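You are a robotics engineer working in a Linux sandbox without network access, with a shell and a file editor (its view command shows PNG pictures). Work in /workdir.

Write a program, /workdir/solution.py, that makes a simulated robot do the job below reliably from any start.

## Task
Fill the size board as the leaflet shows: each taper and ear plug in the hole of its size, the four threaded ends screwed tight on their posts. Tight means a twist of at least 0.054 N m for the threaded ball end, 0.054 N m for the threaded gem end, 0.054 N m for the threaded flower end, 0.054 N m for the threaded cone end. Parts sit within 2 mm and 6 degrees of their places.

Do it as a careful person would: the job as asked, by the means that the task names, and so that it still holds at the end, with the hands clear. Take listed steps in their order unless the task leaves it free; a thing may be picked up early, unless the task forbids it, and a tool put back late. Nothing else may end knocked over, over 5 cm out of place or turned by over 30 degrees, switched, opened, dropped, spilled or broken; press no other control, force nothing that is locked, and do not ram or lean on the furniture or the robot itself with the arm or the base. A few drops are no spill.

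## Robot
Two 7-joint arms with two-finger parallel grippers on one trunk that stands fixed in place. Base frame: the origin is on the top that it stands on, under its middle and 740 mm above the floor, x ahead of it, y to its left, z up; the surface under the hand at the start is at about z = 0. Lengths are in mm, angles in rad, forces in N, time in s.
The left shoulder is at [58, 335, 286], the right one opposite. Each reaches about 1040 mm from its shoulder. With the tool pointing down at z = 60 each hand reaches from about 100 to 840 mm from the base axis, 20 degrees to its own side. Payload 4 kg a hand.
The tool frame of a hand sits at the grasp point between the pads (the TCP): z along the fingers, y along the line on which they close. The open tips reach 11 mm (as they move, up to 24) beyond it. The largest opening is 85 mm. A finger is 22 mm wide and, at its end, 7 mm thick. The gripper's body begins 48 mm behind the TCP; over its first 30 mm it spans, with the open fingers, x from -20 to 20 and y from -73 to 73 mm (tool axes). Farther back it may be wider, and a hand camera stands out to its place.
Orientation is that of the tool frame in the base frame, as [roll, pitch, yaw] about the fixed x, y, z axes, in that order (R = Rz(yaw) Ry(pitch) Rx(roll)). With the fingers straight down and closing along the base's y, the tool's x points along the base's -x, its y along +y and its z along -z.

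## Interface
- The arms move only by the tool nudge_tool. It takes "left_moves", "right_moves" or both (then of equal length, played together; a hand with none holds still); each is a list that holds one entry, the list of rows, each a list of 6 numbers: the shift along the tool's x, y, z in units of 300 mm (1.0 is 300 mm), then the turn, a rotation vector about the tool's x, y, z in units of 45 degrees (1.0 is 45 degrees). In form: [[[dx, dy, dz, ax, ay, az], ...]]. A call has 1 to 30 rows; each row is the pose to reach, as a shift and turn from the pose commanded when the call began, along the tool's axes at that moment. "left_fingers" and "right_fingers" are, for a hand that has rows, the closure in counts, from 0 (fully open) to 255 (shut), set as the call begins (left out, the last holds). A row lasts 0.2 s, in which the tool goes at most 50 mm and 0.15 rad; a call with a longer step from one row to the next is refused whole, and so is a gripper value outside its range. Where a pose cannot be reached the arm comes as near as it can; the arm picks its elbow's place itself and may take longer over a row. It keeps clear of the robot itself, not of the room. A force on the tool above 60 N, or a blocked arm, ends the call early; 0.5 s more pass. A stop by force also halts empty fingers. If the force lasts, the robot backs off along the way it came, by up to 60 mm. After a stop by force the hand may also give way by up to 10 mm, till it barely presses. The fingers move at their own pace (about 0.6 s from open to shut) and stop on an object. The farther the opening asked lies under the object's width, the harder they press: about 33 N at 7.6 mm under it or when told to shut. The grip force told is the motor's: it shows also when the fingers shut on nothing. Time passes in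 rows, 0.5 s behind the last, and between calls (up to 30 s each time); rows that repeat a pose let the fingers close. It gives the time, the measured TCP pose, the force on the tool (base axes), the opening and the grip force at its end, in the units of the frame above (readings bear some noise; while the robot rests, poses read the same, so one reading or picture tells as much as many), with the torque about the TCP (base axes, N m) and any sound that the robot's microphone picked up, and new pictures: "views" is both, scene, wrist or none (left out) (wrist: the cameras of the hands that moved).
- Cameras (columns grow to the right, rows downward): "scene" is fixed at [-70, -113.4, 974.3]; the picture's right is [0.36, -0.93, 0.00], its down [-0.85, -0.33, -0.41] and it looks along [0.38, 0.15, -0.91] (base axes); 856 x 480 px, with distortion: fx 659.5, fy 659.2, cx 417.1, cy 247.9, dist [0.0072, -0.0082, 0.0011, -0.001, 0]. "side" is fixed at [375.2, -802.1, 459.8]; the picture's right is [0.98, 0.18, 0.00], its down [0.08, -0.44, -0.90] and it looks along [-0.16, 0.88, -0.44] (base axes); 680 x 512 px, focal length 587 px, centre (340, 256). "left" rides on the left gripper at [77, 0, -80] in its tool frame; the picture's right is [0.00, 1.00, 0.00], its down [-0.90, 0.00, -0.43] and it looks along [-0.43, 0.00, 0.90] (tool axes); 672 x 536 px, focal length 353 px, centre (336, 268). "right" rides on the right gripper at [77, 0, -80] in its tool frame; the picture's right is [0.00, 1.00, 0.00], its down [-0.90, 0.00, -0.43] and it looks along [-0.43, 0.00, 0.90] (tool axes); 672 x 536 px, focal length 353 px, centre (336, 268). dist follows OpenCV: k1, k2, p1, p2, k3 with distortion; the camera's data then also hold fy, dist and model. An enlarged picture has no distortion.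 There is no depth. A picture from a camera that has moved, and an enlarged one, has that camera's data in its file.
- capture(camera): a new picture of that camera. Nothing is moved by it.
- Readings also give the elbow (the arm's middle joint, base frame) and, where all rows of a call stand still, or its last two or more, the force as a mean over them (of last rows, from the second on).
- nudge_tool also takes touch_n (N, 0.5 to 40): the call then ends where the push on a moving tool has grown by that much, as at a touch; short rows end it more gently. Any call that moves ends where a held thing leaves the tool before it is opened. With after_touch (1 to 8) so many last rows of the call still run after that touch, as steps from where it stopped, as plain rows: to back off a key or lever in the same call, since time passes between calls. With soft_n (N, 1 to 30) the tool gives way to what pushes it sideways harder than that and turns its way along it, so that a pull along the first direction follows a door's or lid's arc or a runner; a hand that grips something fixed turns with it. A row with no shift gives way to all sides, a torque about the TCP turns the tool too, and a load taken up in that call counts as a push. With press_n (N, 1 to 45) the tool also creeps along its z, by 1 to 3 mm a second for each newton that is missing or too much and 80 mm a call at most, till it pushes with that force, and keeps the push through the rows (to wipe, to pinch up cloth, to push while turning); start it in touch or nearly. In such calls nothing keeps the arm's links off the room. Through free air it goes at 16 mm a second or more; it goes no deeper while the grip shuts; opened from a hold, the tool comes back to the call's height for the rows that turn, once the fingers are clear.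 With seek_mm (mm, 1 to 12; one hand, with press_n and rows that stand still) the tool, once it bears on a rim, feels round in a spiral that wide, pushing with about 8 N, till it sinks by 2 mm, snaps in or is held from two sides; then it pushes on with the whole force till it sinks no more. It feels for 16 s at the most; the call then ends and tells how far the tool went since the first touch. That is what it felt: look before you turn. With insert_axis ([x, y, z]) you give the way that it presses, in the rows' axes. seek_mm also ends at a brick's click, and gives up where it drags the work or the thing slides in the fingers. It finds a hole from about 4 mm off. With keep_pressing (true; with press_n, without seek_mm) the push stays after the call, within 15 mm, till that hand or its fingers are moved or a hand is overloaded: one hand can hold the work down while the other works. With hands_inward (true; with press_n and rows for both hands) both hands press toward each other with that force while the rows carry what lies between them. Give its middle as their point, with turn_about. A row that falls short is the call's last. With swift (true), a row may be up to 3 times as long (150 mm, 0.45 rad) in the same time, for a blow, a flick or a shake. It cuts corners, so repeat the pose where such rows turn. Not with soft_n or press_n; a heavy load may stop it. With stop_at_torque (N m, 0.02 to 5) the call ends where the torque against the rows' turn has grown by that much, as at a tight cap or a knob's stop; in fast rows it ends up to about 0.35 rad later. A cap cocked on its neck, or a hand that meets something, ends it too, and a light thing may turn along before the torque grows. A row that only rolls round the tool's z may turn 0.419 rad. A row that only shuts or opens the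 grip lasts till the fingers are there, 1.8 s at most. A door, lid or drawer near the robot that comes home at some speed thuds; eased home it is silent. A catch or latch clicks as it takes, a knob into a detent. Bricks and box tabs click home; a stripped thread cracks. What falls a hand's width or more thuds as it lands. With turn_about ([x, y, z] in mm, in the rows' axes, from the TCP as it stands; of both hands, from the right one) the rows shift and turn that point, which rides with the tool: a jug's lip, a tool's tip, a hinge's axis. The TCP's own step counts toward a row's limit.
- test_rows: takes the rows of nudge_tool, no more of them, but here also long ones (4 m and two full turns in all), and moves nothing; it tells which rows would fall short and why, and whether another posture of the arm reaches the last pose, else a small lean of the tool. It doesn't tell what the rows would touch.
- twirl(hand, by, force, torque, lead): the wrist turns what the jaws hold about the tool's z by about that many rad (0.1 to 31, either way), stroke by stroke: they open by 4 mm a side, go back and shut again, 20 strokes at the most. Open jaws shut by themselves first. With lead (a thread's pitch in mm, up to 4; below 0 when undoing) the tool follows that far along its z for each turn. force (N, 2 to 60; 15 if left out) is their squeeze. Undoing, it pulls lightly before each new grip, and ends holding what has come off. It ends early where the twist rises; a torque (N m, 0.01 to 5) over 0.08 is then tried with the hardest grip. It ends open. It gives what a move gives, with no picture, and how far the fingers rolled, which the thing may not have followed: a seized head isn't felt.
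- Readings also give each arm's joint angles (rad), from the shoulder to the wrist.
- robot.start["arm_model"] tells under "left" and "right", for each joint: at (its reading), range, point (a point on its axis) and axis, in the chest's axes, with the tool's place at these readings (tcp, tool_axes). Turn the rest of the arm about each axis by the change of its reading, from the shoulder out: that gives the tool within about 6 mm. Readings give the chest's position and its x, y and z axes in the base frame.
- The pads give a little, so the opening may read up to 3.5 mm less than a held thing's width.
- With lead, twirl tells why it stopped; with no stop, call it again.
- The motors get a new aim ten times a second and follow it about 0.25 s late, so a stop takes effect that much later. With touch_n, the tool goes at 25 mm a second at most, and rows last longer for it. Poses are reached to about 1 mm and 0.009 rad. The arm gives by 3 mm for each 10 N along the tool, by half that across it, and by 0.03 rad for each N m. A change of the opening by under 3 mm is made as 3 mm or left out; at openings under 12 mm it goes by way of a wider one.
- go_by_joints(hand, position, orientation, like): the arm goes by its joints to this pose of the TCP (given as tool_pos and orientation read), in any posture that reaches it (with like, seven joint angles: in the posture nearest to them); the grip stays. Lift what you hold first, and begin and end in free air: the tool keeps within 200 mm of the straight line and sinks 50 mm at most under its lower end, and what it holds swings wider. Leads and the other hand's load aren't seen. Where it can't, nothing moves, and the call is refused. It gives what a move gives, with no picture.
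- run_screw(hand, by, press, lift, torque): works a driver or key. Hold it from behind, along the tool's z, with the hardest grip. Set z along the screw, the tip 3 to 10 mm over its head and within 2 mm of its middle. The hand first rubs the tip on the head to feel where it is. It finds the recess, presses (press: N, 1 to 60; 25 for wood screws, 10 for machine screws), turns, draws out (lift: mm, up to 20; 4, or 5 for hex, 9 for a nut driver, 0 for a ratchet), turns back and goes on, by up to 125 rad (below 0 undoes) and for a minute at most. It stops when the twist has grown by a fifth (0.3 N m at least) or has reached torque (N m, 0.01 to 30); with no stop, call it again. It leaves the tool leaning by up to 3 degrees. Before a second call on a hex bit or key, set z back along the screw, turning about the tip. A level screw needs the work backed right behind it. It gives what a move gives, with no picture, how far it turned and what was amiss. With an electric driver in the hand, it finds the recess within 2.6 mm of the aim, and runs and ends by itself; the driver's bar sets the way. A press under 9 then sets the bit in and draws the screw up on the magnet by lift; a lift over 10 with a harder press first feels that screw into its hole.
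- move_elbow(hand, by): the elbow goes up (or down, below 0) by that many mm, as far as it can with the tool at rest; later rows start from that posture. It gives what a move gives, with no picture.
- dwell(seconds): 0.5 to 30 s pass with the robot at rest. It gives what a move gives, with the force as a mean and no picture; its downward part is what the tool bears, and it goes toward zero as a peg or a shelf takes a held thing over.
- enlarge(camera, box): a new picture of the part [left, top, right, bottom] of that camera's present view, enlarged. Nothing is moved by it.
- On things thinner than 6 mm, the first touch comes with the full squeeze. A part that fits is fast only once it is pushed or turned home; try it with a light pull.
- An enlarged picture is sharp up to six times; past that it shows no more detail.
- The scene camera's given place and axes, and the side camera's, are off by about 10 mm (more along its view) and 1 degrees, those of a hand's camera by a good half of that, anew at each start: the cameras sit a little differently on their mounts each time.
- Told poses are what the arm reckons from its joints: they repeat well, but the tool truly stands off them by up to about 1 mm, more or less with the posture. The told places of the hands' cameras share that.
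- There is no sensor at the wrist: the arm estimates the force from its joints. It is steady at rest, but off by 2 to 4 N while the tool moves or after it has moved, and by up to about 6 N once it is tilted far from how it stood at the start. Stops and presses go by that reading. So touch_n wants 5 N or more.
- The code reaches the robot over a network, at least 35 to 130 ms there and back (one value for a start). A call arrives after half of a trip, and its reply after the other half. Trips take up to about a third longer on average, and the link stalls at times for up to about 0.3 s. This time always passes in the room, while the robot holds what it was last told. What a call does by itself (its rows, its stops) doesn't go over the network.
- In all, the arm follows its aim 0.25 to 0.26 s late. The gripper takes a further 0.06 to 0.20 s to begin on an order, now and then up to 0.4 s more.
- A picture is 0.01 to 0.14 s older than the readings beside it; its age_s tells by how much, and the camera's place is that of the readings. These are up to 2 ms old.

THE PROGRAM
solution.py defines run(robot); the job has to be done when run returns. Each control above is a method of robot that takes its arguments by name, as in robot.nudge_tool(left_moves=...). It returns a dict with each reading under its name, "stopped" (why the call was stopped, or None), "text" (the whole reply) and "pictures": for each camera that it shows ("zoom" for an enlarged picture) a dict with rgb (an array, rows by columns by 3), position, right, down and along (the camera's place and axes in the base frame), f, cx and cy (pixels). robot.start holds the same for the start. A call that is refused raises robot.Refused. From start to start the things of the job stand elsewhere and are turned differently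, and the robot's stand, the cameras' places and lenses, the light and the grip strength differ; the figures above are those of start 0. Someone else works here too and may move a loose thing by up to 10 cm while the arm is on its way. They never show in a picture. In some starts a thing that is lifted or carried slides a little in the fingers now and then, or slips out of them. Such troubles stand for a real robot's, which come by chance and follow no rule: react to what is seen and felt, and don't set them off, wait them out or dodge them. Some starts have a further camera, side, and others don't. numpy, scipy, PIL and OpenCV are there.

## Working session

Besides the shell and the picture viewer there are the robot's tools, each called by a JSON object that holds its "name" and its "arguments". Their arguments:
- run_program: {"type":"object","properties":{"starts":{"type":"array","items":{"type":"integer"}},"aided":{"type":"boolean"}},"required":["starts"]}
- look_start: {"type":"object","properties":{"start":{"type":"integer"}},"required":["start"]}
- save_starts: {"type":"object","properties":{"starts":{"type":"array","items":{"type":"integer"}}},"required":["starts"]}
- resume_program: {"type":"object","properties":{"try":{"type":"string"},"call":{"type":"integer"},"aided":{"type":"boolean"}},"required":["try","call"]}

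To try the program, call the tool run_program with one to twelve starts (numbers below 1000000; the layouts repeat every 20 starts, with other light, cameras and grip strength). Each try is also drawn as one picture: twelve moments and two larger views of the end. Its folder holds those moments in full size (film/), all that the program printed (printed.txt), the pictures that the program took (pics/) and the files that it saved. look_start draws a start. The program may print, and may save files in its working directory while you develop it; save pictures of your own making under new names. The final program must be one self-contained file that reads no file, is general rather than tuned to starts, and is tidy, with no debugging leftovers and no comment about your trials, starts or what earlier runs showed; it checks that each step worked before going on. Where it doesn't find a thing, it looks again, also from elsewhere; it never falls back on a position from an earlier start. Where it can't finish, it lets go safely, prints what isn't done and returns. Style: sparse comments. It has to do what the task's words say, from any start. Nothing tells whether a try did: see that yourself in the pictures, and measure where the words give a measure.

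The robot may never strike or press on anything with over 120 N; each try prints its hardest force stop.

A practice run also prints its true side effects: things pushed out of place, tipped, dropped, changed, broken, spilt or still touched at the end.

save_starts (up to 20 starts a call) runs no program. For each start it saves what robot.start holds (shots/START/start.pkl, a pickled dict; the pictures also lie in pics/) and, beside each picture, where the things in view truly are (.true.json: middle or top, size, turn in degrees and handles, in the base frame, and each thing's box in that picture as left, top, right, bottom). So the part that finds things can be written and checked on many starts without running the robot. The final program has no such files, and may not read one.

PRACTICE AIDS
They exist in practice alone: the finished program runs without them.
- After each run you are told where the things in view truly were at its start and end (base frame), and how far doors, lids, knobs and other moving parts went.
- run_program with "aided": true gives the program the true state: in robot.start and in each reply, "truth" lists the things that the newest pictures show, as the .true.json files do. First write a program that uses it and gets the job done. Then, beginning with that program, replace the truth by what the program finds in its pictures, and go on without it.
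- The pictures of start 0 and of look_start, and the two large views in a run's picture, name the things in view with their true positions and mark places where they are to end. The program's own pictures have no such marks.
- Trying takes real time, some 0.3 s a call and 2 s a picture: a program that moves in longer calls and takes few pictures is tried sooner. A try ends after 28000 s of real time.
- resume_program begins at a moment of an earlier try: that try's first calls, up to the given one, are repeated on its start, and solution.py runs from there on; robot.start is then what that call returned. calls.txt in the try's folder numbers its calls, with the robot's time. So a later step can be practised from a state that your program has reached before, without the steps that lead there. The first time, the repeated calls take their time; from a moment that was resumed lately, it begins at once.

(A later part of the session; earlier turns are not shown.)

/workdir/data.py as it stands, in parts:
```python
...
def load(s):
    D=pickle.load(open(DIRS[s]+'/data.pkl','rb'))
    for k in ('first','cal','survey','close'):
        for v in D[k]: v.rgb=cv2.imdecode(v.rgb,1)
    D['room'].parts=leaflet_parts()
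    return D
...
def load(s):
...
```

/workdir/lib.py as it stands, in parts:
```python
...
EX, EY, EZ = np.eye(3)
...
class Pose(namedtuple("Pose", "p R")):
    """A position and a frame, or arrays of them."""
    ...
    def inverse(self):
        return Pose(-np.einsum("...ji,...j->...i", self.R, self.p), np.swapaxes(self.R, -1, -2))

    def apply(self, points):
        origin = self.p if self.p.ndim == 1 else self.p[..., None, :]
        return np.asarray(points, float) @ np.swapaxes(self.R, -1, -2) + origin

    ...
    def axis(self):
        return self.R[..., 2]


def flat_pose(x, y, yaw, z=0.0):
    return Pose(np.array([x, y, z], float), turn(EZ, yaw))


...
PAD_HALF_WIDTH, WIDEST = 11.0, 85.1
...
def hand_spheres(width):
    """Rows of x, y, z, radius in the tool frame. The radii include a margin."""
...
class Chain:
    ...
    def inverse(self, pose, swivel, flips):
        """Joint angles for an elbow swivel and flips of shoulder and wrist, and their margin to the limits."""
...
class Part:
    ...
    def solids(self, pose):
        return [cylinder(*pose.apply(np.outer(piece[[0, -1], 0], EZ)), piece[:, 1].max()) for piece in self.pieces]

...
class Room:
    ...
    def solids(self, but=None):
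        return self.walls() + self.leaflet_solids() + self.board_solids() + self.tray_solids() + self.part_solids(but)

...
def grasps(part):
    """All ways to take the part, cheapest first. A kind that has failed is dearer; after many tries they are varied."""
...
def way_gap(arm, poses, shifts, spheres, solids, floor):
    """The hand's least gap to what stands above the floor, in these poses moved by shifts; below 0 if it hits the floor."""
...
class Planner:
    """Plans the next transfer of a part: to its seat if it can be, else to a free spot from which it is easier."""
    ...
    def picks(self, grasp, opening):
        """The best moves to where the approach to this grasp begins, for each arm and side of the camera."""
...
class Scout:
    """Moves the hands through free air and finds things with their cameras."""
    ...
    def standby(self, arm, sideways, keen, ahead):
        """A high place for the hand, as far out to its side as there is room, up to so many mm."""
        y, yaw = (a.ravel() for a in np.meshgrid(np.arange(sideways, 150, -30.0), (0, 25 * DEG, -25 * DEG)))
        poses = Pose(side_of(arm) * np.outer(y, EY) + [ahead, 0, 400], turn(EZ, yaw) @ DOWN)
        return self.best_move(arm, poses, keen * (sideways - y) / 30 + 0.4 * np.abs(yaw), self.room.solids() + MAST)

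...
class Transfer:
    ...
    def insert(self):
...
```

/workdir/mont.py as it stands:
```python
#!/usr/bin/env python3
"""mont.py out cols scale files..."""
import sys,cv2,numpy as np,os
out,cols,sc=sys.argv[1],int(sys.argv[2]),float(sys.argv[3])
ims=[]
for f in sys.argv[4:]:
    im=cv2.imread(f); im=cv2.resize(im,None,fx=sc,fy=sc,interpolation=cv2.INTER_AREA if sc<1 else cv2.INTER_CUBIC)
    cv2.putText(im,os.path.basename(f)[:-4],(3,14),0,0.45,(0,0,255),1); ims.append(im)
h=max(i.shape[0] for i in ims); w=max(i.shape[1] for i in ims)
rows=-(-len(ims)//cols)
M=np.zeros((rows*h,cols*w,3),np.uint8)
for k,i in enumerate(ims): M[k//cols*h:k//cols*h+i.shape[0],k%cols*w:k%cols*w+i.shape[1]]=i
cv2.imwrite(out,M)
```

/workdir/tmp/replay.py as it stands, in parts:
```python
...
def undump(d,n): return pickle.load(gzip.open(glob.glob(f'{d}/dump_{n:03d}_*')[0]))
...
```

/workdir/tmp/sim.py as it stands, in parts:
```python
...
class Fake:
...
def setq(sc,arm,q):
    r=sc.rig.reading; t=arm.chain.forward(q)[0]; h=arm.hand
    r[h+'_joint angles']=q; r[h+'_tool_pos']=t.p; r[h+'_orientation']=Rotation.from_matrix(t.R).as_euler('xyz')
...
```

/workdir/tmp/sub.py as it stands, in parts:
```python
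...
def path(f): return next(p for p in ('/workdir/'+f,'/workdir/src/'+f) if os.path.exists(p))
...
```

```bash
cd /workdir; cat src/40_view.py src/50_board.py; cat tmp/sim.py tmp/replay.py tmp/pics_at.py
```

```text
# ---------------------------------------------------------------- pictures

class Camera:
    """A hand camera: where it sits on the tool, and how it shows wood and white."""

    def __init__(self, picture, tool):
        axes = np.stack([picture["right"], picture["down"], picture["along"]], 1)
        self.told = tool.inverse() @ Pose(np.array(picture["position"]), Rotation.from_matrix(axes).as_matrix())
        self.mount, self.calibrations = self.told, 0
        self.f, self.centre = picture["f"], np.array([picture["cx"], picture["cy"]])
        self.wood = self.white = None

    def box_around(self, point, field):
        """The part of the picture that spans so many mm at a point of the tool frame."""
        x, y, z = self.mount.inverse().apply(point)
        half = np.clip(field / 2 * self.f / z, self.centre[1] / 6, self.centre[1]) * self.centre / self.centre[1]
        middle = np.clip(self.centre + self.f * np.array([x, y]) / z, half, 2 * self.centre - half)
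        return np.r_[middle - half, middle + half].tolist()


def solid_points(solid):
    steps = np.linspace(-1, 1, 9)
    rim = circle(16) if solid.round else np.array([(x, y, 0) for x in steps for y in steps])
    return solid.pose.apply((rim + steps[:, None, None] * EZ).reshape(-1, 3) * solid.half)


def finger_solids(tool, width):
    y, tip = width / 2, tip_reach(width)
    solids = [box(tool, [-21, -75, -100], [21, 75, -46])]
    for side in (1, -1):
        solids += [box(tool, [-12, side * (y - 1), tip + 1], [12, side * (y + 9), tip - 38]),
                   box(tool, [-12, side * y, tip - 6], [12, side * (y + 15), tip - 38]),
                   box(tool, [-18, side * (y - 3), tip - 34], [18, side * (y + 38), -50])]
    return solids


def sample(image, pixels):
    """Interpolates an image with channels at pixels of any shape."""
    where = [pixels[..., 1], pixels[..., 0]]
    return np.stack([map_coordinates(image[..., c], where, order=1, mode="nearest") for c in range(image.shape[2])], -1)


class View:
    """A picture of a hand camera, with the state of the robot when it was taken."""

    def __init__(self, arm, picture):
        self.camera, self.tool = arm.camera, arm.pose
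        self.rgb = np.ascontiguousarray(picture["rgb"][..., :3], np.uint8)
        self.f, self.centre = picture["f"], np.array([picture["cx"], picture["cy"]]) - 0.5
        self.size = np.array(self.rgb.shape[1::-1])
        self.level = float(np.percentile(self.rgb.max(-1), 70)) / 255
        self.shown = ~self.covered(arm.own_solids() + [arm.chain.column] + finger_solids(self.tool, arm.width))

    @property
    def eye(self):
        mount = self.camera.mount
        return Pose(self.tool.p + self.tool.R @ mount.p, self.tool.R @ mount.R)

    def project(self, points, eye=None):
        eye = eye or self.eye
        local = (points - eye.p) @ eye.R
        return self.centre + self.f * local[..., :2] / np.maximum(local[..., 2:], 1.0)

    def scale(self, point):
        """Pixels for each mm at a point."""
        return self.f / max(self.eye.inverse().apply(point)[2], 1.0)

    def ray(self, pixel):
        return self.eye.R @ np.r_[(pixel - self.centre) / self.f, 1]

    def on_level(self, pixel, z):
        ray = self.ray(pixel)
        return self.eye.p + ray * (z - self.eye.p[2]) / min(ray[2], -1e-3)

    def within(self, pixels, mask=None):
        inside = np.all((pixels >= 1) & (pixels <= self.size - 2), -1)
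        if mask is None:
            return inside
        x, y = np.moveaxis(np.clip(np.rint(pixels), 0, self.size - 1).astype(int), -1, 0)
        return inside & mask[y, x]

    def covered(self, solids):
        mask, to_eye = np.zeros(self.rgb.shape[:2], np.uint8), self.eye.inverse()
        for solid in solids:
            points = solid_points(solid)
            points = points[to_eye.apply(points)[:, 2] > 8]
            if len(points) > 2:
                cv2.fillConvexPoly(mask, cv2.convexHull(np.clip(self.project(points), -2e4, 2e4).astype(np.int32)), 1)
        return mask > 0

    def clear(self, solids):
        """Where neither the robot nor these solids hide the view."""
        return self.shown & ~self.covered(solids)

    def patch(self, point, field, scale):
        """The square of so many mm round a point, as a view with so many pixels for each mm."""
        view, zoom, side = copy.copy(self), scale / self.scale(point), int(field * scale)
        shift = side / 2 - zoom * self.project(point)
        source = self.rgb if zoom > 0.8 else cv2.GaussianBlur(self.rgb, (0, 0), 0.4 / zoom)
        warp = np.c_[zoom * np.eye(2), shift]
        view.rgb = cv2.warpAffine(source, warp, (side, side), flags=cv2.INTER_CUBIC, borderMode=cv2.BORDER_REPLICATE)
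        view.f, view.centre, view.size = zoom * self.f, zoom * self.centre + shift, np.array([side, side])
        view.shown = cv2.warpAffine(self.shown.astype(np.uint8), warp, (side, side)) > 0
        return view

    def likeness(self, colour):
        """How much each pixel looks like the colour, from 0 to 1."""
        balanced = (self.smooth(0.8) / (255 * self.camera.white)).astype(np.float32)
        hue, saturation, value = np.moveaxis(cv2.cvtColor(balanced, cv2.COLOR_RGB2HSV), -1, 0)
        if colour == BLACK:  # as against the board's dark blue
            blueness = (2 * balanced[..., 2] - balanced[..., 0]) / self.level
            return np.clip(np.minimum((0.42 - value / self.level) / 0.17, (0.17 - blueness) / 0.08), 0, 1)
        away = np.abs((hue - colour.hue + 180) % 360 - 180) / colour.spread
        bright = np.clip(value / self.level / 0.1 - 1, 0, 1)
        if 15 < colour.hue < 50:  # as against wood in shadow
            bright = np.clip(saturation * value / self.level / 0.16 - 1.5, 0, 1)
        return bright * np.clip(3 * (1.15 - away), 0, 1) * np.clip(0.5 + (saturation - colour.saturation) / 0.16, 0, 1)

    def smooth(self, sigma):
        return cv2.GaussianBlur(self.rgb.astype(np.float32), (0, 0), sigma)

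    def tint(self):
        """Log red and log blue over green, and log green."""
        logs = np.log(self.smooth(1.2) + 4)
        return logs[..., [0, 2]] - logs[..., 1:2], logs[..., 1]

    def learn_wood(self):
        tint, light = self.tint()
        warm = self.shown & (tint[..., 0] - tint[..., 1] > 0.28) & (light > 4.2)
        self.camera.wood = np.median(tint[warm], 0)

    def surfaces(self):
        """Channels that tell wood, dark and pale surfaces apart."""
        tint, light = self.tint()
        wood = norm((tint - self.camera.wood) / [0.1, 0.13]) < 1
        level = np.median(light[wood]) if wood.any() else np.median(light)
        dark = light < level - 0.75
        return np.stack([wood & ~dark, dark, ~wood & ~dark], -1).astype(np.float32)


def edge_offsets(image, pixels, normals, reach, rising=False):
    """How far along each normal the strongest edge lies, and its strength; rising asks for dark to bright."""
    span = np.max(reach, initial=1) + 1
    steps = np.linspace(-span, span, int(4 * span) + 1)
    profile = sample(image, pixels[:, None] + steps[:, None] * normals[:, None])
    change = profile[:, 4:] - profile[:, :-4]
    strength = change.mean(-1) if rising else norm(change)
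    peak = (strength * (1 - 0.3 * (steps[2:-2] / np.reshape(reach, (-1, 1))) ** 2)).argmax(1)
    best = strength[np.arange(len(peak)), peak]
    near = np.abs(np.arange(strength.shape[1]) - peak[:, None]) <= 4
    weights = np.maximum(strength - 0.6 * best[:, None], 0) * near + 1e-9
    return (weights * steps[2:-2]).sum(1) / weights.sum(1), best
# ---------------------------------------------------------------- measuring the board

def board_edges(eye, empty):
    """Points on the board's edges as seen from eye, each with the way from its dark to its bright side."""
    points, ways = [], []
    for part in empty:
        is_post = part.family == "end"
        radius, z = (POST_RADIUS, POST_TOP) if is_post else (part.pieces[0][-1, 1] + 0.3, part.rim)
        points.append(np.r_[part.seat[:2], z] + radius * circle(32))
        ways.append(-circle(32) if is_post else circle(32))
    (front, back, base), (step, _, tread), (riser, _, top) = BOARD_STEPS
    w = BOARD_HALF_WIDTH
    across = [(front, base * (eye[0] > front), -EX), (step, tread, EX), (riser, top, EX),
              (back, top if eye[0] < back else base, -EX)]
    lines = [([x, 4 - w, z], [x, w - 4, z], way, 40) for x, z, way in across]
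    for s in (1, -1):
        heights = (base, tread, top) if s * eye[1] < w else (0, base, base)
        along = zip((front, step, riser), (step, riser, back), heights, (s * EY, -s * EY, -s * EY))
        lines += [([a + 3, s * w, z], [b - 7, s * w, z], way, 20) for a, b, z, way in along]
    for a, b, way, count in lines:
        points.append(np.linspace(a, b, count))
        ways.append(np.tile(way, (count, 1)))
    return np.vstack(points), np.vstack(ways)


class BoardSight:
    """The board's edges in one view."""

    def __init__(self, view, empty, hiding):
        self.view, self.empty = view, empty
        self.grey = cv2.GaussianBlur((view.rgb.mean(-1, dtype=np.float32) / 255) ** 2, (0, 0), 0.7)[..., None]
        self.clear = view.clear(hiding)

    def _expected(self, board):
        points, ways = board_edges(board.inverse().apply(self.view.eye.p), self.empty)
        pixels = self.view.project(board.apply(points))
        along = self.view.project(board.apply(points + np.cross(EZ, ways))) - pixels
        normals = unit(along[:, ::-1] * [1, -1])
        normals *= np.sign(((self.view.project(board.apply(points + ways)) - pixels) * normals).sum(1))[:, None]
        return points, pixels, normals

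    def best_shift(self, board, reach):
        """The shift in the picture, up to reach mm, that lays the edges best on what is seen."""
        _, pixels, normals = self._expected(board)
        reach = int(reach * self.view.scale(board.p)) + 1
        blurred = cv2.GaussianBlur(self.grey, (0, 0), 1 + reach / 15)
        slope = np.stack([cv2.Sobel(blurred, cv2.CV_32F, *d) * self.clear for d in ((1, 0), (0, 1))], -1)
        slope = np.pad(slope / (norm(slope)[..., None] + 0.05), [(reach, reach), (reach, reach), (0, 0)])
        seen, span = self.view.within(pixels), 2 * reach + 1
        score = np.zeros((span, span))
        for (x, y), normal in zip(np.rint(pixels[seen]).astype(int), normals[seen]):
            score += slope[y:y + span, x:x + span] @ normal
        return np.array(np.unravel_index(score.argmax(), score.shape))[::-1] - reach

    def measure(self, board, reach, shift=0):
        points, pixels, normals = self._expected(board)
        seen = self.view.within(pixels + shift, self.clear)
        points, pixels, normals = points[seen], (pixels + shift)[seen], normals[seen]
        offsets, strength = edge_offsets(self.grey, pixels, normals, max(reach * self.view.scale(board.p), 2), True)
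        found = strength > 0.03 * self.view.level ** 2
        self.count = len(points)
        self.points, self.normals = points[found], normals[found]
        self.pixels = pixels[found] + offsets[found, None] * self.normals

    def white(self, board):
        spots = [(x, y, z) for x, z in ((4, 20), (51, 28)) for y in (-63, -21, 21, 63)]
        colours = sample(self.view.smooth(1.5), self.view.project(board.apply(spots)))
        return colours / colours[:, 1:2]

    def misses(self, board, mount):
        """How far each measured edge lies from the model's, in mm."""
        pixels = self.view.project(board.apply(self.points), self.view.tool @ mount)
        return ((pixels - self.pixels) * self.normals).sum(1) / self.view.scale(board.p)


def fit_board(sights, board, slack, cameras=()):
    """Refines the board's pose, and the mounts of these cameras. Also gives the least share of a view's edges that fit."""
    def unpack(x):
        mounts = {camera: camera.told @ Pose(v[:3], from_rotvec(v[3:] / 300))
                  for camera, v in zip(cameras, x[3:].reshape(-1, 6))}
        return board @ flat_pose(x[0], x[1], x[2] / 100), mounts

    def misses(x):
        pose, mounts = unpack(x)
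        parts = [s.misses(pose, mounts.get(s.view.camera, s.view.camera.mount)) for s in sights]
        return np.concatenate(parts + [0.01 * x])

    x, pose = np.zeros(3 + 6 * len(cameras)), board
    for stage, reach in enumerate((3.5, 2.5, 1.5, 1.0) if slack > 5 else (1.5, 1.0)):
        for sight in sights:
            sight.measure(pose, reach, sight.best_shift(pose, slack) if stage == 0 else 0)
        x = least_squares(misses, x, loss="cauchy", f_scale=reach / 3).x
        pose, mounts = unpack(x)
        for camera, mount in mounts.items():
            camera.mount = mount
    return pose, min(np.sum(np.abs(s.misses(pose, s.view.camera.mount)) < 0.7) / max(s.count, 80) for s in sights)
import sys,os; sys.path.insert(0,'/workdir')
os.environ['OMP_NUM_THREADS']='1'; os.environ['OPENBLAS_NUM_THREADS']='1'
from data import *
import lib
class Fake:
    class Refused(Exception): pass
def setq(sc,arm,q):
    r=sc.rig.reading; t=arm.chain.forward(q)[0]; h=arm.hand
    r[h+'_joint angles']=q; r[h+'_tool_pos']=t.p; r[h+'_orientation']=Rotation.from_matrix(t.R).as_euler('xyz')
def scene(s):
    f=f'/workdir/tmp/room_{s}.pkl'
    if not os.path.exists(f):
        D=load(s); room=D['room']; take_stock(D['survey'],room.parts,room); room.ground=0
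        room.right=MAP_Y[room.table.any(1)][0]
        pickle.dump((room,[(p.pose,p.floor) for p in room.parts]),open(f,'wb'))
    room,poses=pickle.load(open(f,'rb')); room.parts=leaflet_parts()
    for p,(a,b) in zip(room.parts,poses): p.pose,p.floor=a,b
    rb=Fake(); rb.start=pickle.load(open(f'/workdir/shots/{s}/start.pkl','rb')); sc=Scout(rb); sc.room=room
    for arm in sc.arms: arm.home=sc.standby(arm,500,0.3,310)
    for arm in sc.arms: setq(sc,arm,arm.home.q)
    return sc
def travel(sc,move):
    arm=move.arm; setq(sc,arm.other,arm.other.home.q); solids=sc.room.solids()+arm.own_solids()
    for a in range(4):
        st=arm.route(move.q,solids,TALLEST if a<2 else 0,a)
        if st:
            z=max(arm.chain.forward(np.linspace(u,v,8))[0].p[:,2].max() for u,v in zip([arm.q]+st,st)); setq(sc,arm,move.q); return a,z
    raise Setback('no way')
def solve(sc,part):
    room=sc.room; out=[]
    for k in range(8):
        try:
            t=time.time()
            moves=[sc.gaze(a,part.centre,220,38) for a in sc.arms]; m=min(moves,key=lambda m:m.cost-side_of(m.arm)*part.centre[1]/100)
            if np.isfinite(m.cost): setq(sc,m.arm,m.q)
            plan=Planner(room,sc.arms,part).plan(); arm,g=plan.pick.arm,plan.grasp
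            tag=f'{arm.hand[0]}:{g.goal}({plan.cost-GOALS[g.goal]:.0f})'
            part.failures.append((g.goal,plan.pick.pose.R)); part.tries+=1
            sc.rig.reading[arm.hand+'_gripper_width']=plan.opening
            out.append(tag); a1,_=travel(sc,plan.pick)
            goal=plan.pick.pose.shifted(g.back*plan.pick.pose.axis); held=goal.inverse()@part.pose
            up=goal.shifted((max(part.floor-part.pose.p[2],0)+4)*EZ-30*goal.axis); setq(sc,arm,arm.chain.follow(arm.q,up)[0])
            sp=part.spheres(); arm.load=np.c_[held.apply(sp[:,:3]),sp[:,3]+2]; old=part.pose; part.pose=None
            sc.rig.reading[arm.hand+'_gripper_width']=g.width
            try: a2,z=travel(sc,plan.put)
            except Setback: part.pose=old; raise Setback('no way loaded')
            finally: arm.load=arm.load[:0]
            out[-1]+=('' if a1+a2==0 else f'[try{a1}{a2}]')+(f'[z{z:.0f}]' if z>260 else '')+(f'[{time.time()-t:.0f}s]' if time.time()-t>15 else '')
            part.failures.clear()
            if g.goal=='board': part.done=True; part.pose=room.seat(part); return out,True
            pl=plan.put.pose.shifted(-30*EZ)@g.hold.inverse()
            tilt=0 if g.goal=='standing' else abs(g.pitch)
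            if g.goal=='aside': tilt=part.rests[1:][np.abs(part.rests[1:]-tilt).argmin()]
            part.pose,part.floor=part.resting(pl.apply(part.middle)*[1,1,0],tilt,np.arctan2(pl.axis[1],pl.axis[0])),0
        except Setback as e:
            out.append('!'+str(e)[:14])
            if 'no grasp' in str(e): break
    return out,False
def scatter(sc,part,rng):
    room=sc.room; solids=[x._replace(half=x.half-[5,5,0]) if x.half.max()>200 else x for x in room.solids(part)[1:]]+MAST+[a.chain.column for a in sc.arms]
    while 1:
        c=np.r_[room.board.p[:2]+rng.normal(0,1,2)*[110,170],0]; h=rng.uniform(0,6.28); tilt=rng.choice(part.rests,p=None if part.family!='taper' else [.1,.9])
        roll=(rng.uniform(0,200) if rng.random()<.6 else 0)+400*(os.environ.get('ROLL')=='1') if .3<tilt<2 else 0; best=None
        for d in np.arange(0,roll+.1,.5):
            pl=c+d*turn(EZ,h)[:,1]; fl=float(room.floor(pl)); pl[2]=fl
            pose=part.resting(pl,tilt,h)
            if part.family=='taper' and tilt: pose,fl=room.settle(part,pl,h)
            if best and fl>best[1]: break
            if clearance(solids,pose.apply(part.cloud[::3]),0,5).min()<-.3 or not room.on_table(pl): break
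            best=(pose,fl)
        if os.environ.get('ROLL')=='1' and (d>=roll-1 or not room.on_table(pl)): continue
        if best: part.pose,part.floor=best; return
if __name__=='__main__':
  mode=sys.argv[1]
  if mode=='start':
    for s in map(int,sys.argv[2:]):
        sc=scene(s)
        for part in sc.room.parts:
            if part.pose is None: print(s,part.name,'none'); continue
            c,t=part.centre.round(),round(part.tilt/DEG); out,ok=solve(sc,part)
            if not ok or len(out)>2+(t>100) or '[' in ''.join(out) or '!' in ''.join(out): print(s,part.name,c,t,' '.join(out),ok,flush=True)
  else:
    n=bad=0
    for seed in range(int(sys.argv[2]),int(sys.argv[3])):
        rng=np.random.default_rng(seed); s=rng.choice(sorted(DIRS)); sc=scene(s); k=rng.integers(14); part=sc.room.parts[k]
        for p in sc.room.parts[:k]: p.done=True; p.pose=sc.room.seat(p)
        scatter(sc,part,rng); c,t=part.centre.round(),round(part.tilt/DEG); b=sc.room.board.inverse().apply(c).round(); hd=round(np.degrees(np.arctan2(*part.pose.axis[1::-1])))
        out,ok=solve(sc,part); n+=1; bad+=not ok
        if not ok or len(out)>4 or 'try' in ''.join(out) or '[z' in ''.join(out) or '!' in ''.join(out): print(seed,'L',s,part.name,c,'b',b[:2],t,hd,' '.join(out),ok,flush=True)
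    print('n',n,'bad',bad)
"""Views rebuilt from a run's pictures; cameras and room from its dumps."""
import sys,glob,json,gzip,pickle,re; sys.path.insert(0,'/workdir')
from data import *
import lib
lib.dump=lambda *a: None
def undump(d,n): return pickle.load(gzip.open(glob.glob(f'{d}/dump_{n:03d}_*')[0]))
def cameras(d):
    cams={}; R=readings(d)
    for f in sorted(glob.glob(d+'/dump_*')):
        o=pickle.load(gzip.open(f))[0]
        for v in (o if isinstance(o,list) else [o]): cams[min(R,key=lambda r:norm(r[2].p-v.tool.p))[1]]=v.camera
        if len(cams)==2: break
    return cams
def readings(d):
    out=[]; hand={}
    for l in open(d+'/log.txt'):
        m=re.match(r'([\d.]+) (\w+) (left|right) \{.*?\} \[(.*?)\] \[(.*?)\] F .* w ([\d.]+)',l)
        if m: out.append((float(m[1]),m[3],Pose(np.array(m[4].split(','),float),Rotation.from_euler('xyz',np.array(m[5].split(','),float)).as_matrix()),float(m[6])))
    return out
def views(d,t0,t1,cams):
    calls=[l.split() for l in open(d+'/calls.txt')]; R=readings(d)
    ts=[float(c[1]) for c in calls if c[3] in('capture','enlarge')]
    fs=sorted(glob.glob(d+'/pics/*.png'),key=lambda f:int(f.split('/')[-1].split('_')[0]))[-len(ts):]
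    V=[]
    for f,t in zip(fs,ts):
        if not t0<=t<=t1: continue
        J=json.load(open(f[:-3]+'json')); _,hand,tool,w=[r for r in R if r[0]<=t+0.05 and ('zoom' in f or r[1] in f[-10:])][-1]
        v=View.__new__(View); v.tool=tool; v.file=f; v.hand=hand
        v.camera=cams[hand] if isinstance(cams,dict) else min(cams,key=lambda c:norm((tool@c.told).R[:,2]-J['along']))
        v.rgb=cv2.imread(f)[...,::-1].copy(); v.f=J['f']; v.centre=np.array([J['cx'],J['cy']])-0.5; v.size=np.array(v.rgb.shape[1::-1])
        v.level=float(np.percentile(v.rgb.max(-1),70))/255
        v.shown=~v.covered(MAST+[cylinder([58,s*335,0],[58,s*335,330],48) for s in (1,-1)]+finger_solids(tool,w)); V.append(v)
    return V
def json_views(d):
    """All views of a run without a log: tool poses from the told cameras; calibrated from the run's own pictures."""
    fs=sorted(glob.glob(d+'/pics/*.png'),key=lambda f:int(f.split('/')[-1].split('_')[0]))
    told=Pose(np.array([77.,0,-80]),Rotation.from_matrix(np.array([[0,1,0],[-.9,0,-.43],[-.43,0,.9]]).T).as_matrix())
    cams={}
    for h in HANDS:
        c=cams[h]=Camera.__new__(Camera); c.told=c.mount=told; c.wood=c.white=None
    V={}
    for f in fs:
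        n,kind=f.split('/')[-1][:-4].split('_')
        if n=='000': continue
        J=json.load(open(f[:-3]+'json')); v=View.__new__(View); v.file=f; v.camera=cams.get(kind)
        v.tool=Pose(np.array(J['position']),Rotation.from_matrix(np.array([J['right'],J['down'],J['along']]).T).as_matrix())@told.inverse()
        v.f=J['f']; v.centre=np.array([J['cx'],J['cy']])-0.5; V[int(n)]=v
    def ready(v,camera=None,w=85):
        v=copy.copy(v); v.camera=camera or v.camera
        v.rgb=cv2.imread(v.file)[...,::-1].copy(); v.size=np.array(v.rgb.shape[1::-1]); v.level=float(np.percentile(v.rgb.max(-1),70))/255
        v.shown=~v.covered(MAST+[cylinder([58,s*335,0],[58,s*335,330],48) for s in (1,-1)]+finger_solids(v.tool,w)); return v
    first=[ready(v) for v in list(V.values())[:12]]
    for v in first[:2]: v.learn_wood()
    room=Room.__new__(Room); room.parts=leaflet_parts(); room.ground=0; room.board=room.rack=room.pad=None
    room.map_walls(first[:2]); room.map_board(first[:2])
    for W in (first[2:7],first[7:12]):
        S=[BoardSight(v,room.pending(),[]) for v in W]; room.board,q=fit_board(S,room.board,18,[W[0].camera]); W[0].camera.white=np.median(np.vstack([s.white(room.board) for s in S]),0)
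    return V,ready,cams,room
import sys,glob,os,json
d,t0,t1=sys.argv[1],float(sys.argv[2]),float(sys.argv[3])
calls=[l.split() for l in open(d+'/calls.txt')]
ts=[float(c[1]) for c in calls if c[3] in('capture','enlarge')]
fs=sorted(glob.glob(d+'/pics/*.png'),key=lambda f:int(f.split('/')[-1].split('_')[0]))[-len(ts):]
out=[f for f,t in zip(fs,ts) if t0<=t<=t1]
print([t for t in ts if t0<=t<=t1])
os.system(f'python3 mont.py tmp/o.png {sys.argv[4] if len(sys.argv)>4 else 3} {sys.argv[5] if len(sys.argv)>5 else 0.6} '+' '.join(out))
```

```bash
cd /workdir; grep -n -A14 -m3 "PART 14 mm taper" runs/029_start3044/trace.txt | head -60; ls runs/029_start3044/dump*; echo; grep -n -B3 -A60 -m1 "PART threaded gem" runs/029_start3131/trace.txt | cut -c1-170
```

```text
18:PART 14 mm taper 386
19-  seen 2 0.91 [263.2 179.9  38.1] 0 16
20-  plan right board angle 0 pitch 0 open 28 cost 2.7 [355. -38. 145.]
21-  near 0.9 [-0.5 -0.7 -0. ]
22-  grip 13.7 13.8 [0.2 0.1 0.3]
23-  held [0.82, 0.82] [-0.9 -0.1 -0.5] [ 0.2 -0.5  0. ] w 13.7
24-DROP 14 mm taper [358. -50. 110.]
25-Setback with the 14 mm taper: dropped for practice.
26:PART 14 mm taper 444
27-  dump 2 inspect
28-  board 0.94 [-0.8 -2.4  0. ]
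29-  dump 3 board
30-Setback with the 14 mm taper: it was elsewhere.
31:PART 14 mm taper 659
32-  seen 2 0.83 [454.  -36.4   6.7] 90 0.0
33-Setback with the 14 mm taper: no grasp gets at the 14 mm taper.
34-PART 14 mm taper 711
35-  seen 2 0.79 [453.8 -36.7   6.7] 90 0.0
36-Setback with the 14 mm taper: no grasp gets at the 14 mm taper.
37-PART 14 mm taper 725
38-  seen 2 0.79 [453.7 -36.8   6.7] 90 0.0
39-Setback with the 14 mm taper: no grasp gets at the 14 mm taper.
40-PART 14 mm taper 738
41-  seen 2 0.79 [453.8 -36.7   6.8] 90 0.0
42-Setback with the 14 mm taper: no grasp gets at the 14 mm taper.
43-PART 14 mm taper 752
44-  seen 2 0.78 [453.9 -36.7   6.8] 91 0.0
45-Setback with the 14 mm taper: no grasp gets at the 14 mm taper.
runs/029_start3044/dump_001_seat.pkl
runs/029_start3044/dump_002_inspect.pkl
runs/029_start3044/dump_003_board.pkl
runs/029_start3044/dump_004_seat.pkl
runs/029_start3044/dump_005_seat.pkl
runs/029_start3044/dump_006_seat.pkl
runs/029_start3044/dump_007_seat.pkl
runs/029_start3044/dump_008_inspect.pkl
runs/029_start3044/dump_009_board.pkl
runs/029_start3044/dump_010_held.pkl
runs/029_start3044/dump_011_seat.pkl
runs/029_start3044/dump_012_seat.pkl
runs/029_start3044/dump_013_seat.pkl
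runs/029_start3044/dump_014_seat.pkl
runs/029_start3044/dump_015_board.pkl
runs/029_start3044/dump_016_held.pkl
runs/029_start3044/dump_017_seat.pkl
runs/029_start3044/dump_018_seat.pkl
runs/029_start3044/dump_019_seat.pkl
runs/029_start3044/dump_020_seat.pkl
runs/029_start3044/dump_021_seat.pkl
runs/029_start3044/dump_022_seat.pkl
runs/029_start3044/dump_023_seat.pkl
runs/029_start3044/dump_024_seat.pkl
runs/029_start3044/dump_025_seat.pkl
runs/029_start3044/dump_026_seat.pkl
runs/029_start3044/dump_027_seat.pkl
runs/029_start3044/dump_028_seat.pkl
runs/029_start3044/dump_029_seat.pkl
runs/029_start3044/dump_030_seat.pkl
runs/029_start3044/dump_031_seat.pkl
runs/029_start3044/dump_032_seat.pkl
runs/029_start3044/dump_033_seat.pkl
runs/029_start3044/dump_034_seat.pkl
runs/029_start3044/dump_035_seat.pkl
runs/029_start3044/dump_036_seat.pkl
runs/029_start3044/dump_037_seat.pkl
runs/029_start3044/dump_038_seat.pkl
runs/029_start3044/dump_039_seat.pkl
runs/029_start3044/dump_040_seat.pkl
runs/029_start3044/dump_041_seat.pkl
runs/029_start3044/dump_042_seat.pkl
runs/029_start3044/dump_043_seat.pkl

230-  twirl 0.035 2 [ 1.7 -0.4 26.4] the twist at the wrist rose to the torque asked for
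231-  joints [ 0.445  0.794 -0.819  1.97   0.712  0.756  1.578] [330.8 208.9 584. ]
232-  board 0.94 [ 0.1 -0.3  0. ]
233:PART threaded gem end 2177
234-  seen 2 0.78 [ 417.3 -476.7    8. ] 0 0
235-  plan right board angle 0 pitch 0 open 29 cost 1.9 [250. -55. 126.]
236-  near 0.84 [-0.6 -0.1 -0. ]
237-  grip 15.1 15.4 [-0.6  0.3 -0.1]
238-  held [0.81, 0.81] [ 0.7  0.1 -0.2] [0.  3.6 0. ] w 15.1
239-DROP threaded gem end [244. -51. 111.]
240-Setback with the threaded gem end: dropped for practice.
241-PART threaded gem end 2225
242-  dump 20 inspect
243-  board 0.93 [-1.9  0.1  0. ]
244-Setback with the threaded gem end: it was elsewhere.
245-PART threaded gem end 2418
246-  seen 3 0.67 [322.6 -65.2  28. ] 174 20
247-Setback with the threaded gem end: no grasp gets at the threaded gem end.
248-PART threaded gem end 2454
249-  seen 2 0.8 [323.3 -65.3  29.3] 155 20
250-Setback with the threaded gem end: no grasp gets at the threaded gem end.
251-PART threaded gem end 2471
252-  seen 2 0.78 [323.2 -65.   29. ] 158 20
253-Setback with the threaded gem end: no grasp gets at the threaded gem end.
254-PART threaded gem end 2484
255-  seen 3 0.65 [322.6 -65.2  28.1] 173 20
256-Setback with the threaded gem end: no grasp gets at the threaded gem end.
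257-PART threaded gem end 2504
258-  seen 2 0.72 [322.3 -65.5  28. ] 176 20
259-  plan left lying angle 141 pitch 86 open 29 cost 34.0 [393. 198.  63.]
260-  near 0.43 [-1.   1.6 -0. ]
261-  grip 13.2 15.4 [ 1.5 -1.   2.9]
262-  held [0.37, 0.42] [-3.2 -0.1  0.1] [-0.1  1.2  0. ] w 13.2
263-  dump 21 held
264-REFUSED it found no way there; nothing moved
265-  held [0.43, 0.42] [-0.7  0.2  0.8] [-0.1 -6.8  0. ] w 13.2
266-  dump 22 held
267-  down [-0.2  0.6 -5. ] [-1.3  0.9 -2. ]
268-PART threaded gem end 2576
269-  seen 3 0.63 [399.2 209.5   7.6] 86 0
270-  plan left standing angle 56 pitch 21 open 29 cost 16.7 [400. 198.  57.]
271-  near 0.58 [ 0.7  0.3 -0. ]
272-  grip 14.9 15.4 [-0.3  0.5  0.2]
273-  held [0.65, 0.64] [ 0.   0.1 -0.3] [-0.  -0.2 -0. ] w 14.9
274-  held [0.77, 0.79] [-0.3 -0.1  0.3] [ 0.  -0.4  0. ] w 14.9
275-  down [-0.   0.1  0.4] [-3.4  0.4 -1. ]
276-PART threaded gem end 2630
277-  seen 2 0.8 [399.6 209.5   8.1] 0 0
278-  plan left board angle 0 pitch 0 open 29 cost 2.0 [251. -55. 126.]
279-  near 0.81 [-0.7 -1.1 -0. ]
280-  grip 14.4 15.4 [-0.6  0.5  0.6]
281-  held [0.73, 0.74] [ 0.9  0.  -0.2] [0.  3.1 0. ] w 14.4
282-  board 0.99 [-1.   0.8  0. ]
283-  held [0.79, 0.78] [-0.2 -0.   0. ] [-0.  -0.3  0. ] w 14.4
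284-  board 0.98 [-0.3 -0.   0. ]
285-  held [0.86, 0.85] [ 0.3 -0.   0. ] [ 0.   0.5 -0. ] w 14.4
286-  touch [-0.6  0.1  2. ] [-1.7 -1.8 -1. ]
287-  press [-0.5  0.1  1.9] [-2.7  0.4  7.7]
288-  twirl 17.104 6 [ 1.1 -0.9 25.6] None
289-  joints [ 0.463  0.99  -1.068  1.824  0.972  1.025  2.85 ] [376.  182.  522.1]
290-  twirl 1.78 3 [ 0.4 -1.4 26.1] the twist at the wrist rose to the torque asked for
291-  joints [ 0.714  0.759 -0.576  1.834  0.525  0.756  1.049] [280.9 147.  592.9]
292-  twirl 0.035 2 [ 1.2 -0.6 26. ] the twist at the wrist rose to the torque asked for
293-  joints [ 0.709  0.756 -0.583  1.847  0.545  0.742  1.066] [280.8 149.2 595.1]
```

```bash
cd /workdir; sed -n 293,330p runs/029_start3131/trace.txt | cut -c1-170; python3 tmp/pics_at.py runs/029_start3131 2418 2530 4 0.45; cp tmp/o.png tmp/o1.png;  python3 tmp/pics_at.py runs/029_start3044 660 726 2 0.7
```

```text
  joints [ 0.709  0.756 -0.583  1.847  0.545  0.742  1.066] [280.8 149.2 595.1]
  board 1.0 [ 0.6 -0.   0. ]
PART threaded flower end 2778
  seen 2 0.8 [147.4 -94.2   7.2] 0 0
  plan left board angle 0 pitch 0 open 31 cost 2.9 [ 250. -104.  126.]
  near 0.84 [-0.4  0.7 -0. ]
  grip 18.5 17.2 [-0.1 -0.3  0.2]
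  held [0.86, 0.86] [ 0.3  0.2 -0.1] [0.  2.6 0. ] w 18.5
  board 0.99 [-0.2 -0.   0. ]
  held [0.87, 0.87] [ 0. -0. -0.] [ 0.   0.2 -0. ] w 18.5
  board 0.99 [ 0.3 -0.1  0. ]
  held [0.9, 0.9] [-0.4 -0.   0. ] [ 0. -1.  0.] w 18.5
  touch [-0.1 -0.6  2.4] [-1.7 -1.7 -0.9]
  press [-0.1 -0.6  2.3] [-3.2 -0.4  8.2]
  twirl 16.93 6 [-0.1 -0.1 28.8] None
  joints [ 0.581  0.977 -1.007  1.735  0.988  1.007  2.916] [353.  147.1 525.9]
  twirl 1.99 3 [-1.5  0.1 28.7] the twist at the wrist rose to the torque asked for
  joints [ 0.798  0.785 -0.572  1.754  0.597  0.757  1.189] [271.  123.  586.1]
  twirl 0.279 2 [-1.6  1.4 28.4] the twist at the wrist rose to the torque asked for
  joints [ 0.74   0.813 -0.667  1.759  0.688  0.789  1.475] [287.9 130.  577.8]
  board 0.99 [-0.4  0.1  0. ]
PART threaded cone end 2955
  seen 2 0.74 [ 163.  -402.2   13.9] 87 9
  plan right standing angle 32 pitch 20 open 28 cost 19.4 [ 430. -491.   58.]
  near 0.74 [-0.9  0.  -0. ]
  grip 13.7 14.1 [0.  0.2 0.1]
  held [0.66, 0.66] [-0.6  0.   0.2] [ 0.  -1.3 -0. ] w 13.7
  held [0.68, 0.69] [-0.2  0.1  0.1] [-0.  -0.6  0. ] w 13.7
  down [-0.4 -0.2 -2. ] [0.9 0.9 0.6]
PART threaded cone end 3011
  seen 2 0.94 [ 430.2 -483.9   10.8] 0 0
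  plan right board angle 0 pitch 0 open 28 cost 3.2 [ 250. -154.  126.]
  near 0.9 [-0.2 -0.1  0. ]
  grip 13.9 14.1 [-0.2  0.1  0.1]
  held [0.65, 0.65] [-0.6  0.1 -0.3] [-0.  -1.3  0. ] w 13.9
  board 1.0 [ 0.3 -0.8  0. ]
  held [0.59, 0.59] [-0.  -0.1  0. ] [ 0.  -0.2  0. ] w 13.9
  board 0.99 [-0.2 -0.   0. ]
[2440.7, 2445.3, 2454.4, 2459.9, 2470.7, 2475.9, 2484.1, 2489.4, 2499.6, 2504.5, 2512.3, 2516.3]
[700.1, 710.9, 715.1, 724.6]
```

View /workdir/tmp/o1.png

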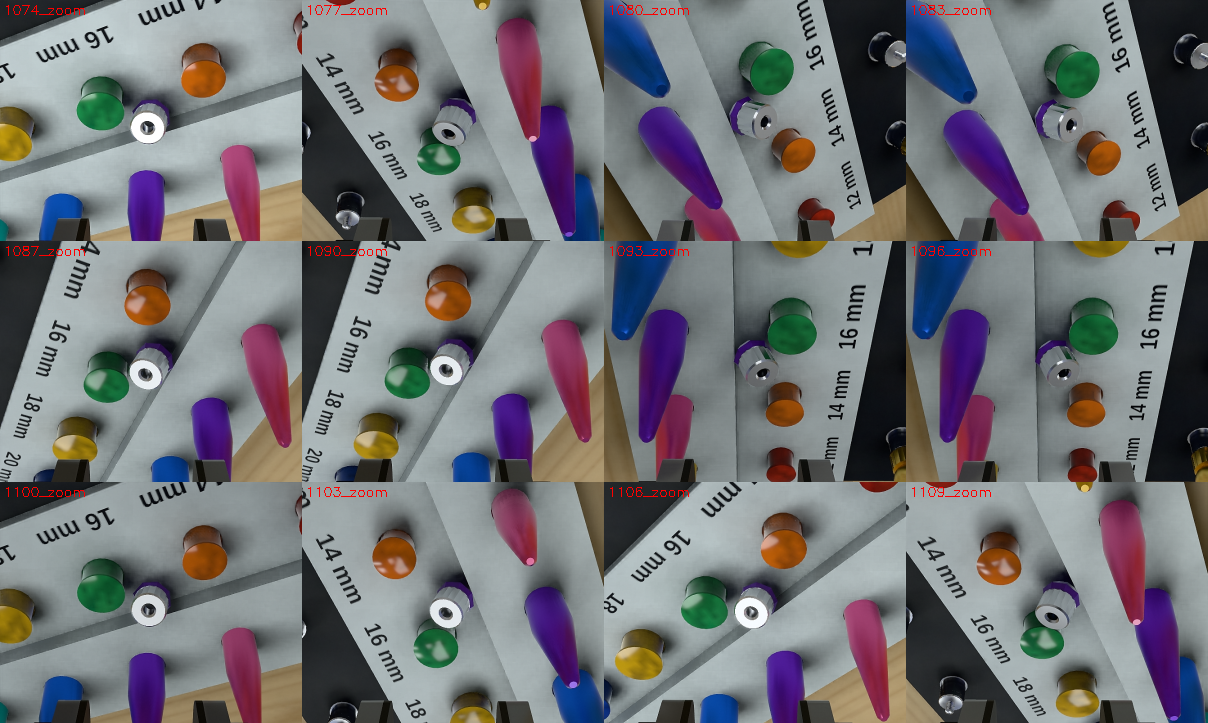

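View /workdir/tmp/o.png

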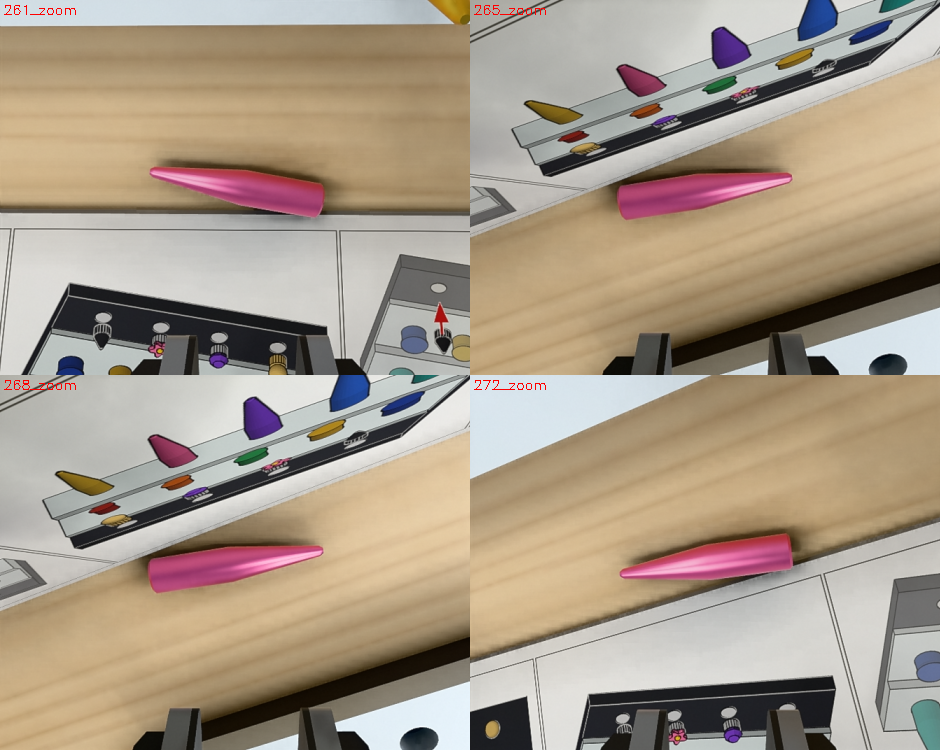

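```bash
cd /workdir; sed -n 330,375p runs/029_start3131/trace.txt | cut -c1-150 | grep -v joints; cat > tmp/t_3044.py <<'E'
import sys; sys.path.insert(0,'tmp')
from sim import *
from replay import undump
d='runs/029_start3044'
v,room,_,_=undump(d,9)
rb=Fake(); rb.start=pickle.load(open('/workdir/shots/4/start.pkl','rb')); sc=Scout(rb); sc.room=room
for arm in sc.arms: arm.home=sc.standby(arm,500,0.3,310)
for arm in sc.arms: setq(sc,arm,arm.home.q)
part=room.parts[1]; room.ground=0
print(part.pose, room.leaflet, room.board.p)
print(room.leaflet.inverse().apply(part.pose.apply([[0,0,0],[0,0,68]])))
P=Planner(room,sc.arms,part)
for g in grasps(part):
    if g.goal!='aside': continue
    for margin in (7,):
        opening=min(g.width+margin,WIDEST)
        pose=part.pose@g.hold; poses=Pose(pose.p[None],pose.R[None]); away=-g.back*poses.axis
        out=[]
        for flip in (0,np.pi):
            ps=poses@flat_pose(0,0,flip)
            out.append(way_gap(sc.arms[1],ps,[away*s for s in (0,.12,.3,.6,1)]+[10*EZ],hand_spheres(opening),P.solids[sc.arms[1]],0)[0].round(1))
        if g.width>40: print(round(g.price,1),round(g.width),pose.axis.round(2),out,[round(p.cost,1) for p in P.picks(g,opening)])
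E
python3 tmp/t_3044.py
```

```text
  board 0.99 [-0.2 -0.   0. ]
  held [0.64, 0.64] [ 0. -0. -0.] [0. 0. 0.] w 13.9
  touch [-0.3  0.   2.7] [2.7 0.9 0.7]
  press [-0.2 -0.   2.7] [2.3 0.2 7.8]
  twirl 15.882 6 [-0.5 -0.2 27.7] None
  twirl 3.159 4 [-0.1 -0.3 27.4] the twist at the wrist rose to the torque asked for
  twirl 0.035 2 [-0.3 -0.2 27.3] the twist at the wrist rose to the torque asked for
  board 0.99 [ 0.3 -0.1  0. ]
  board 1.0 [ 0.4 -0.4  0. ]
  check 12 mm taper 0.91 0.91
  dump 23 seat
  check 14 mm taper 0.21 0.28
  dump 24 seat
  check 16 mm taper 0.91 0.91
  dump 25 seat
  check 18 mm taper 0.17 0.24
  dump 26 seat
  check 20 mm taper 0.78 0.8
  dump 27 seat
  check 12 mm ear plug 0.93 0.93
  dump 28 seat
  check 14 mm ear plug 0.92 0.92
  dump 29 seat
  check 16 mm ear plug 0.39 0.64
  dump 30 seat
  check 18 mm ear plug 0.9 0.9
  dump 31 seat
  check 20 mm ear plug 0.89 0.89
  dump 32 seat
  board 1.0 [ 0.3 -0.3  0. ]
  check 14 mm taper 0.51 0.52
  dump 33 seat
  check 18 mm taper 0.68 0.76
  dump 34 seat
  check 16 mm ear plug 0.41 0.64
  dump 35 seat
  board 0.92 [-0.5  0.3  0. ]
  check 16 mm ear plug 0.17 0.64
  dump 36 seat
  board 1.0 [0.3 0.  0. ]
  check 16 mm ear plug 0.41 0.66
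  dump 37 seat
PART 16 mm ear plug 3193
Pose(p=array([461.82,  -3.59,   7.12]), R=array([[ 0.  ,  0.97, -0.23],
       [ 0.01, -0.23, -0.97],
       [-1.  ,  0.  , -0.01]])) Pose(p=array([470., -60.,   0.]), R=array([[1., 0., 0.],
       [0., 1., 0.],
       [0., 0., 1.]])) [305.  -77.5   0. ]
[[ -8.18  56.41   7.12]
 [-23.94  -9.74   6.44]]
28.3 68 [ 0. -0. -1.] [np.float64(-7.1), np.float64(-28.6)] []
28.3 68 [ 0. -0. -1.] [np.float64(-3.9), np.float64(-25.1)] []
28.3 68 [ 0. -0. -1.] [np.float64(-10.4), np.float64(-32.0)] []
29.5 68 [ 0. -0. -1.] [np.float64(-0.2), np.float64(-21.7)] []
29.5 68 [ 0. -0. -1.] [np.float64(-12.2), np.float64(-35.4)] []
29.7 68 [-0.33  0.08 -0.94] [np.float64(-29.8), np.float64(-69.9)] []
29.7 68 [ 0.33 -0.08 -0.94] [np.float64(-8.9), np.float64(-6.6)] []
29.7 68 [-0.33  0.08 -0.94] [np.float64(-26.2), np.float64(-66.3)] []
29.7 68 [ 0.33 -0.08 -0.94] [np.float64(-10.3), np.float64(-10.3)] []
30.2 68 [-0.62  0.15 -0.77] [np.float64(-96.0), np.float64(-96.0)] []
30.2 68 [ 0.63 -0.15 -0.77] [np.float64(-6.4), np.float64(-10.1)] []
```

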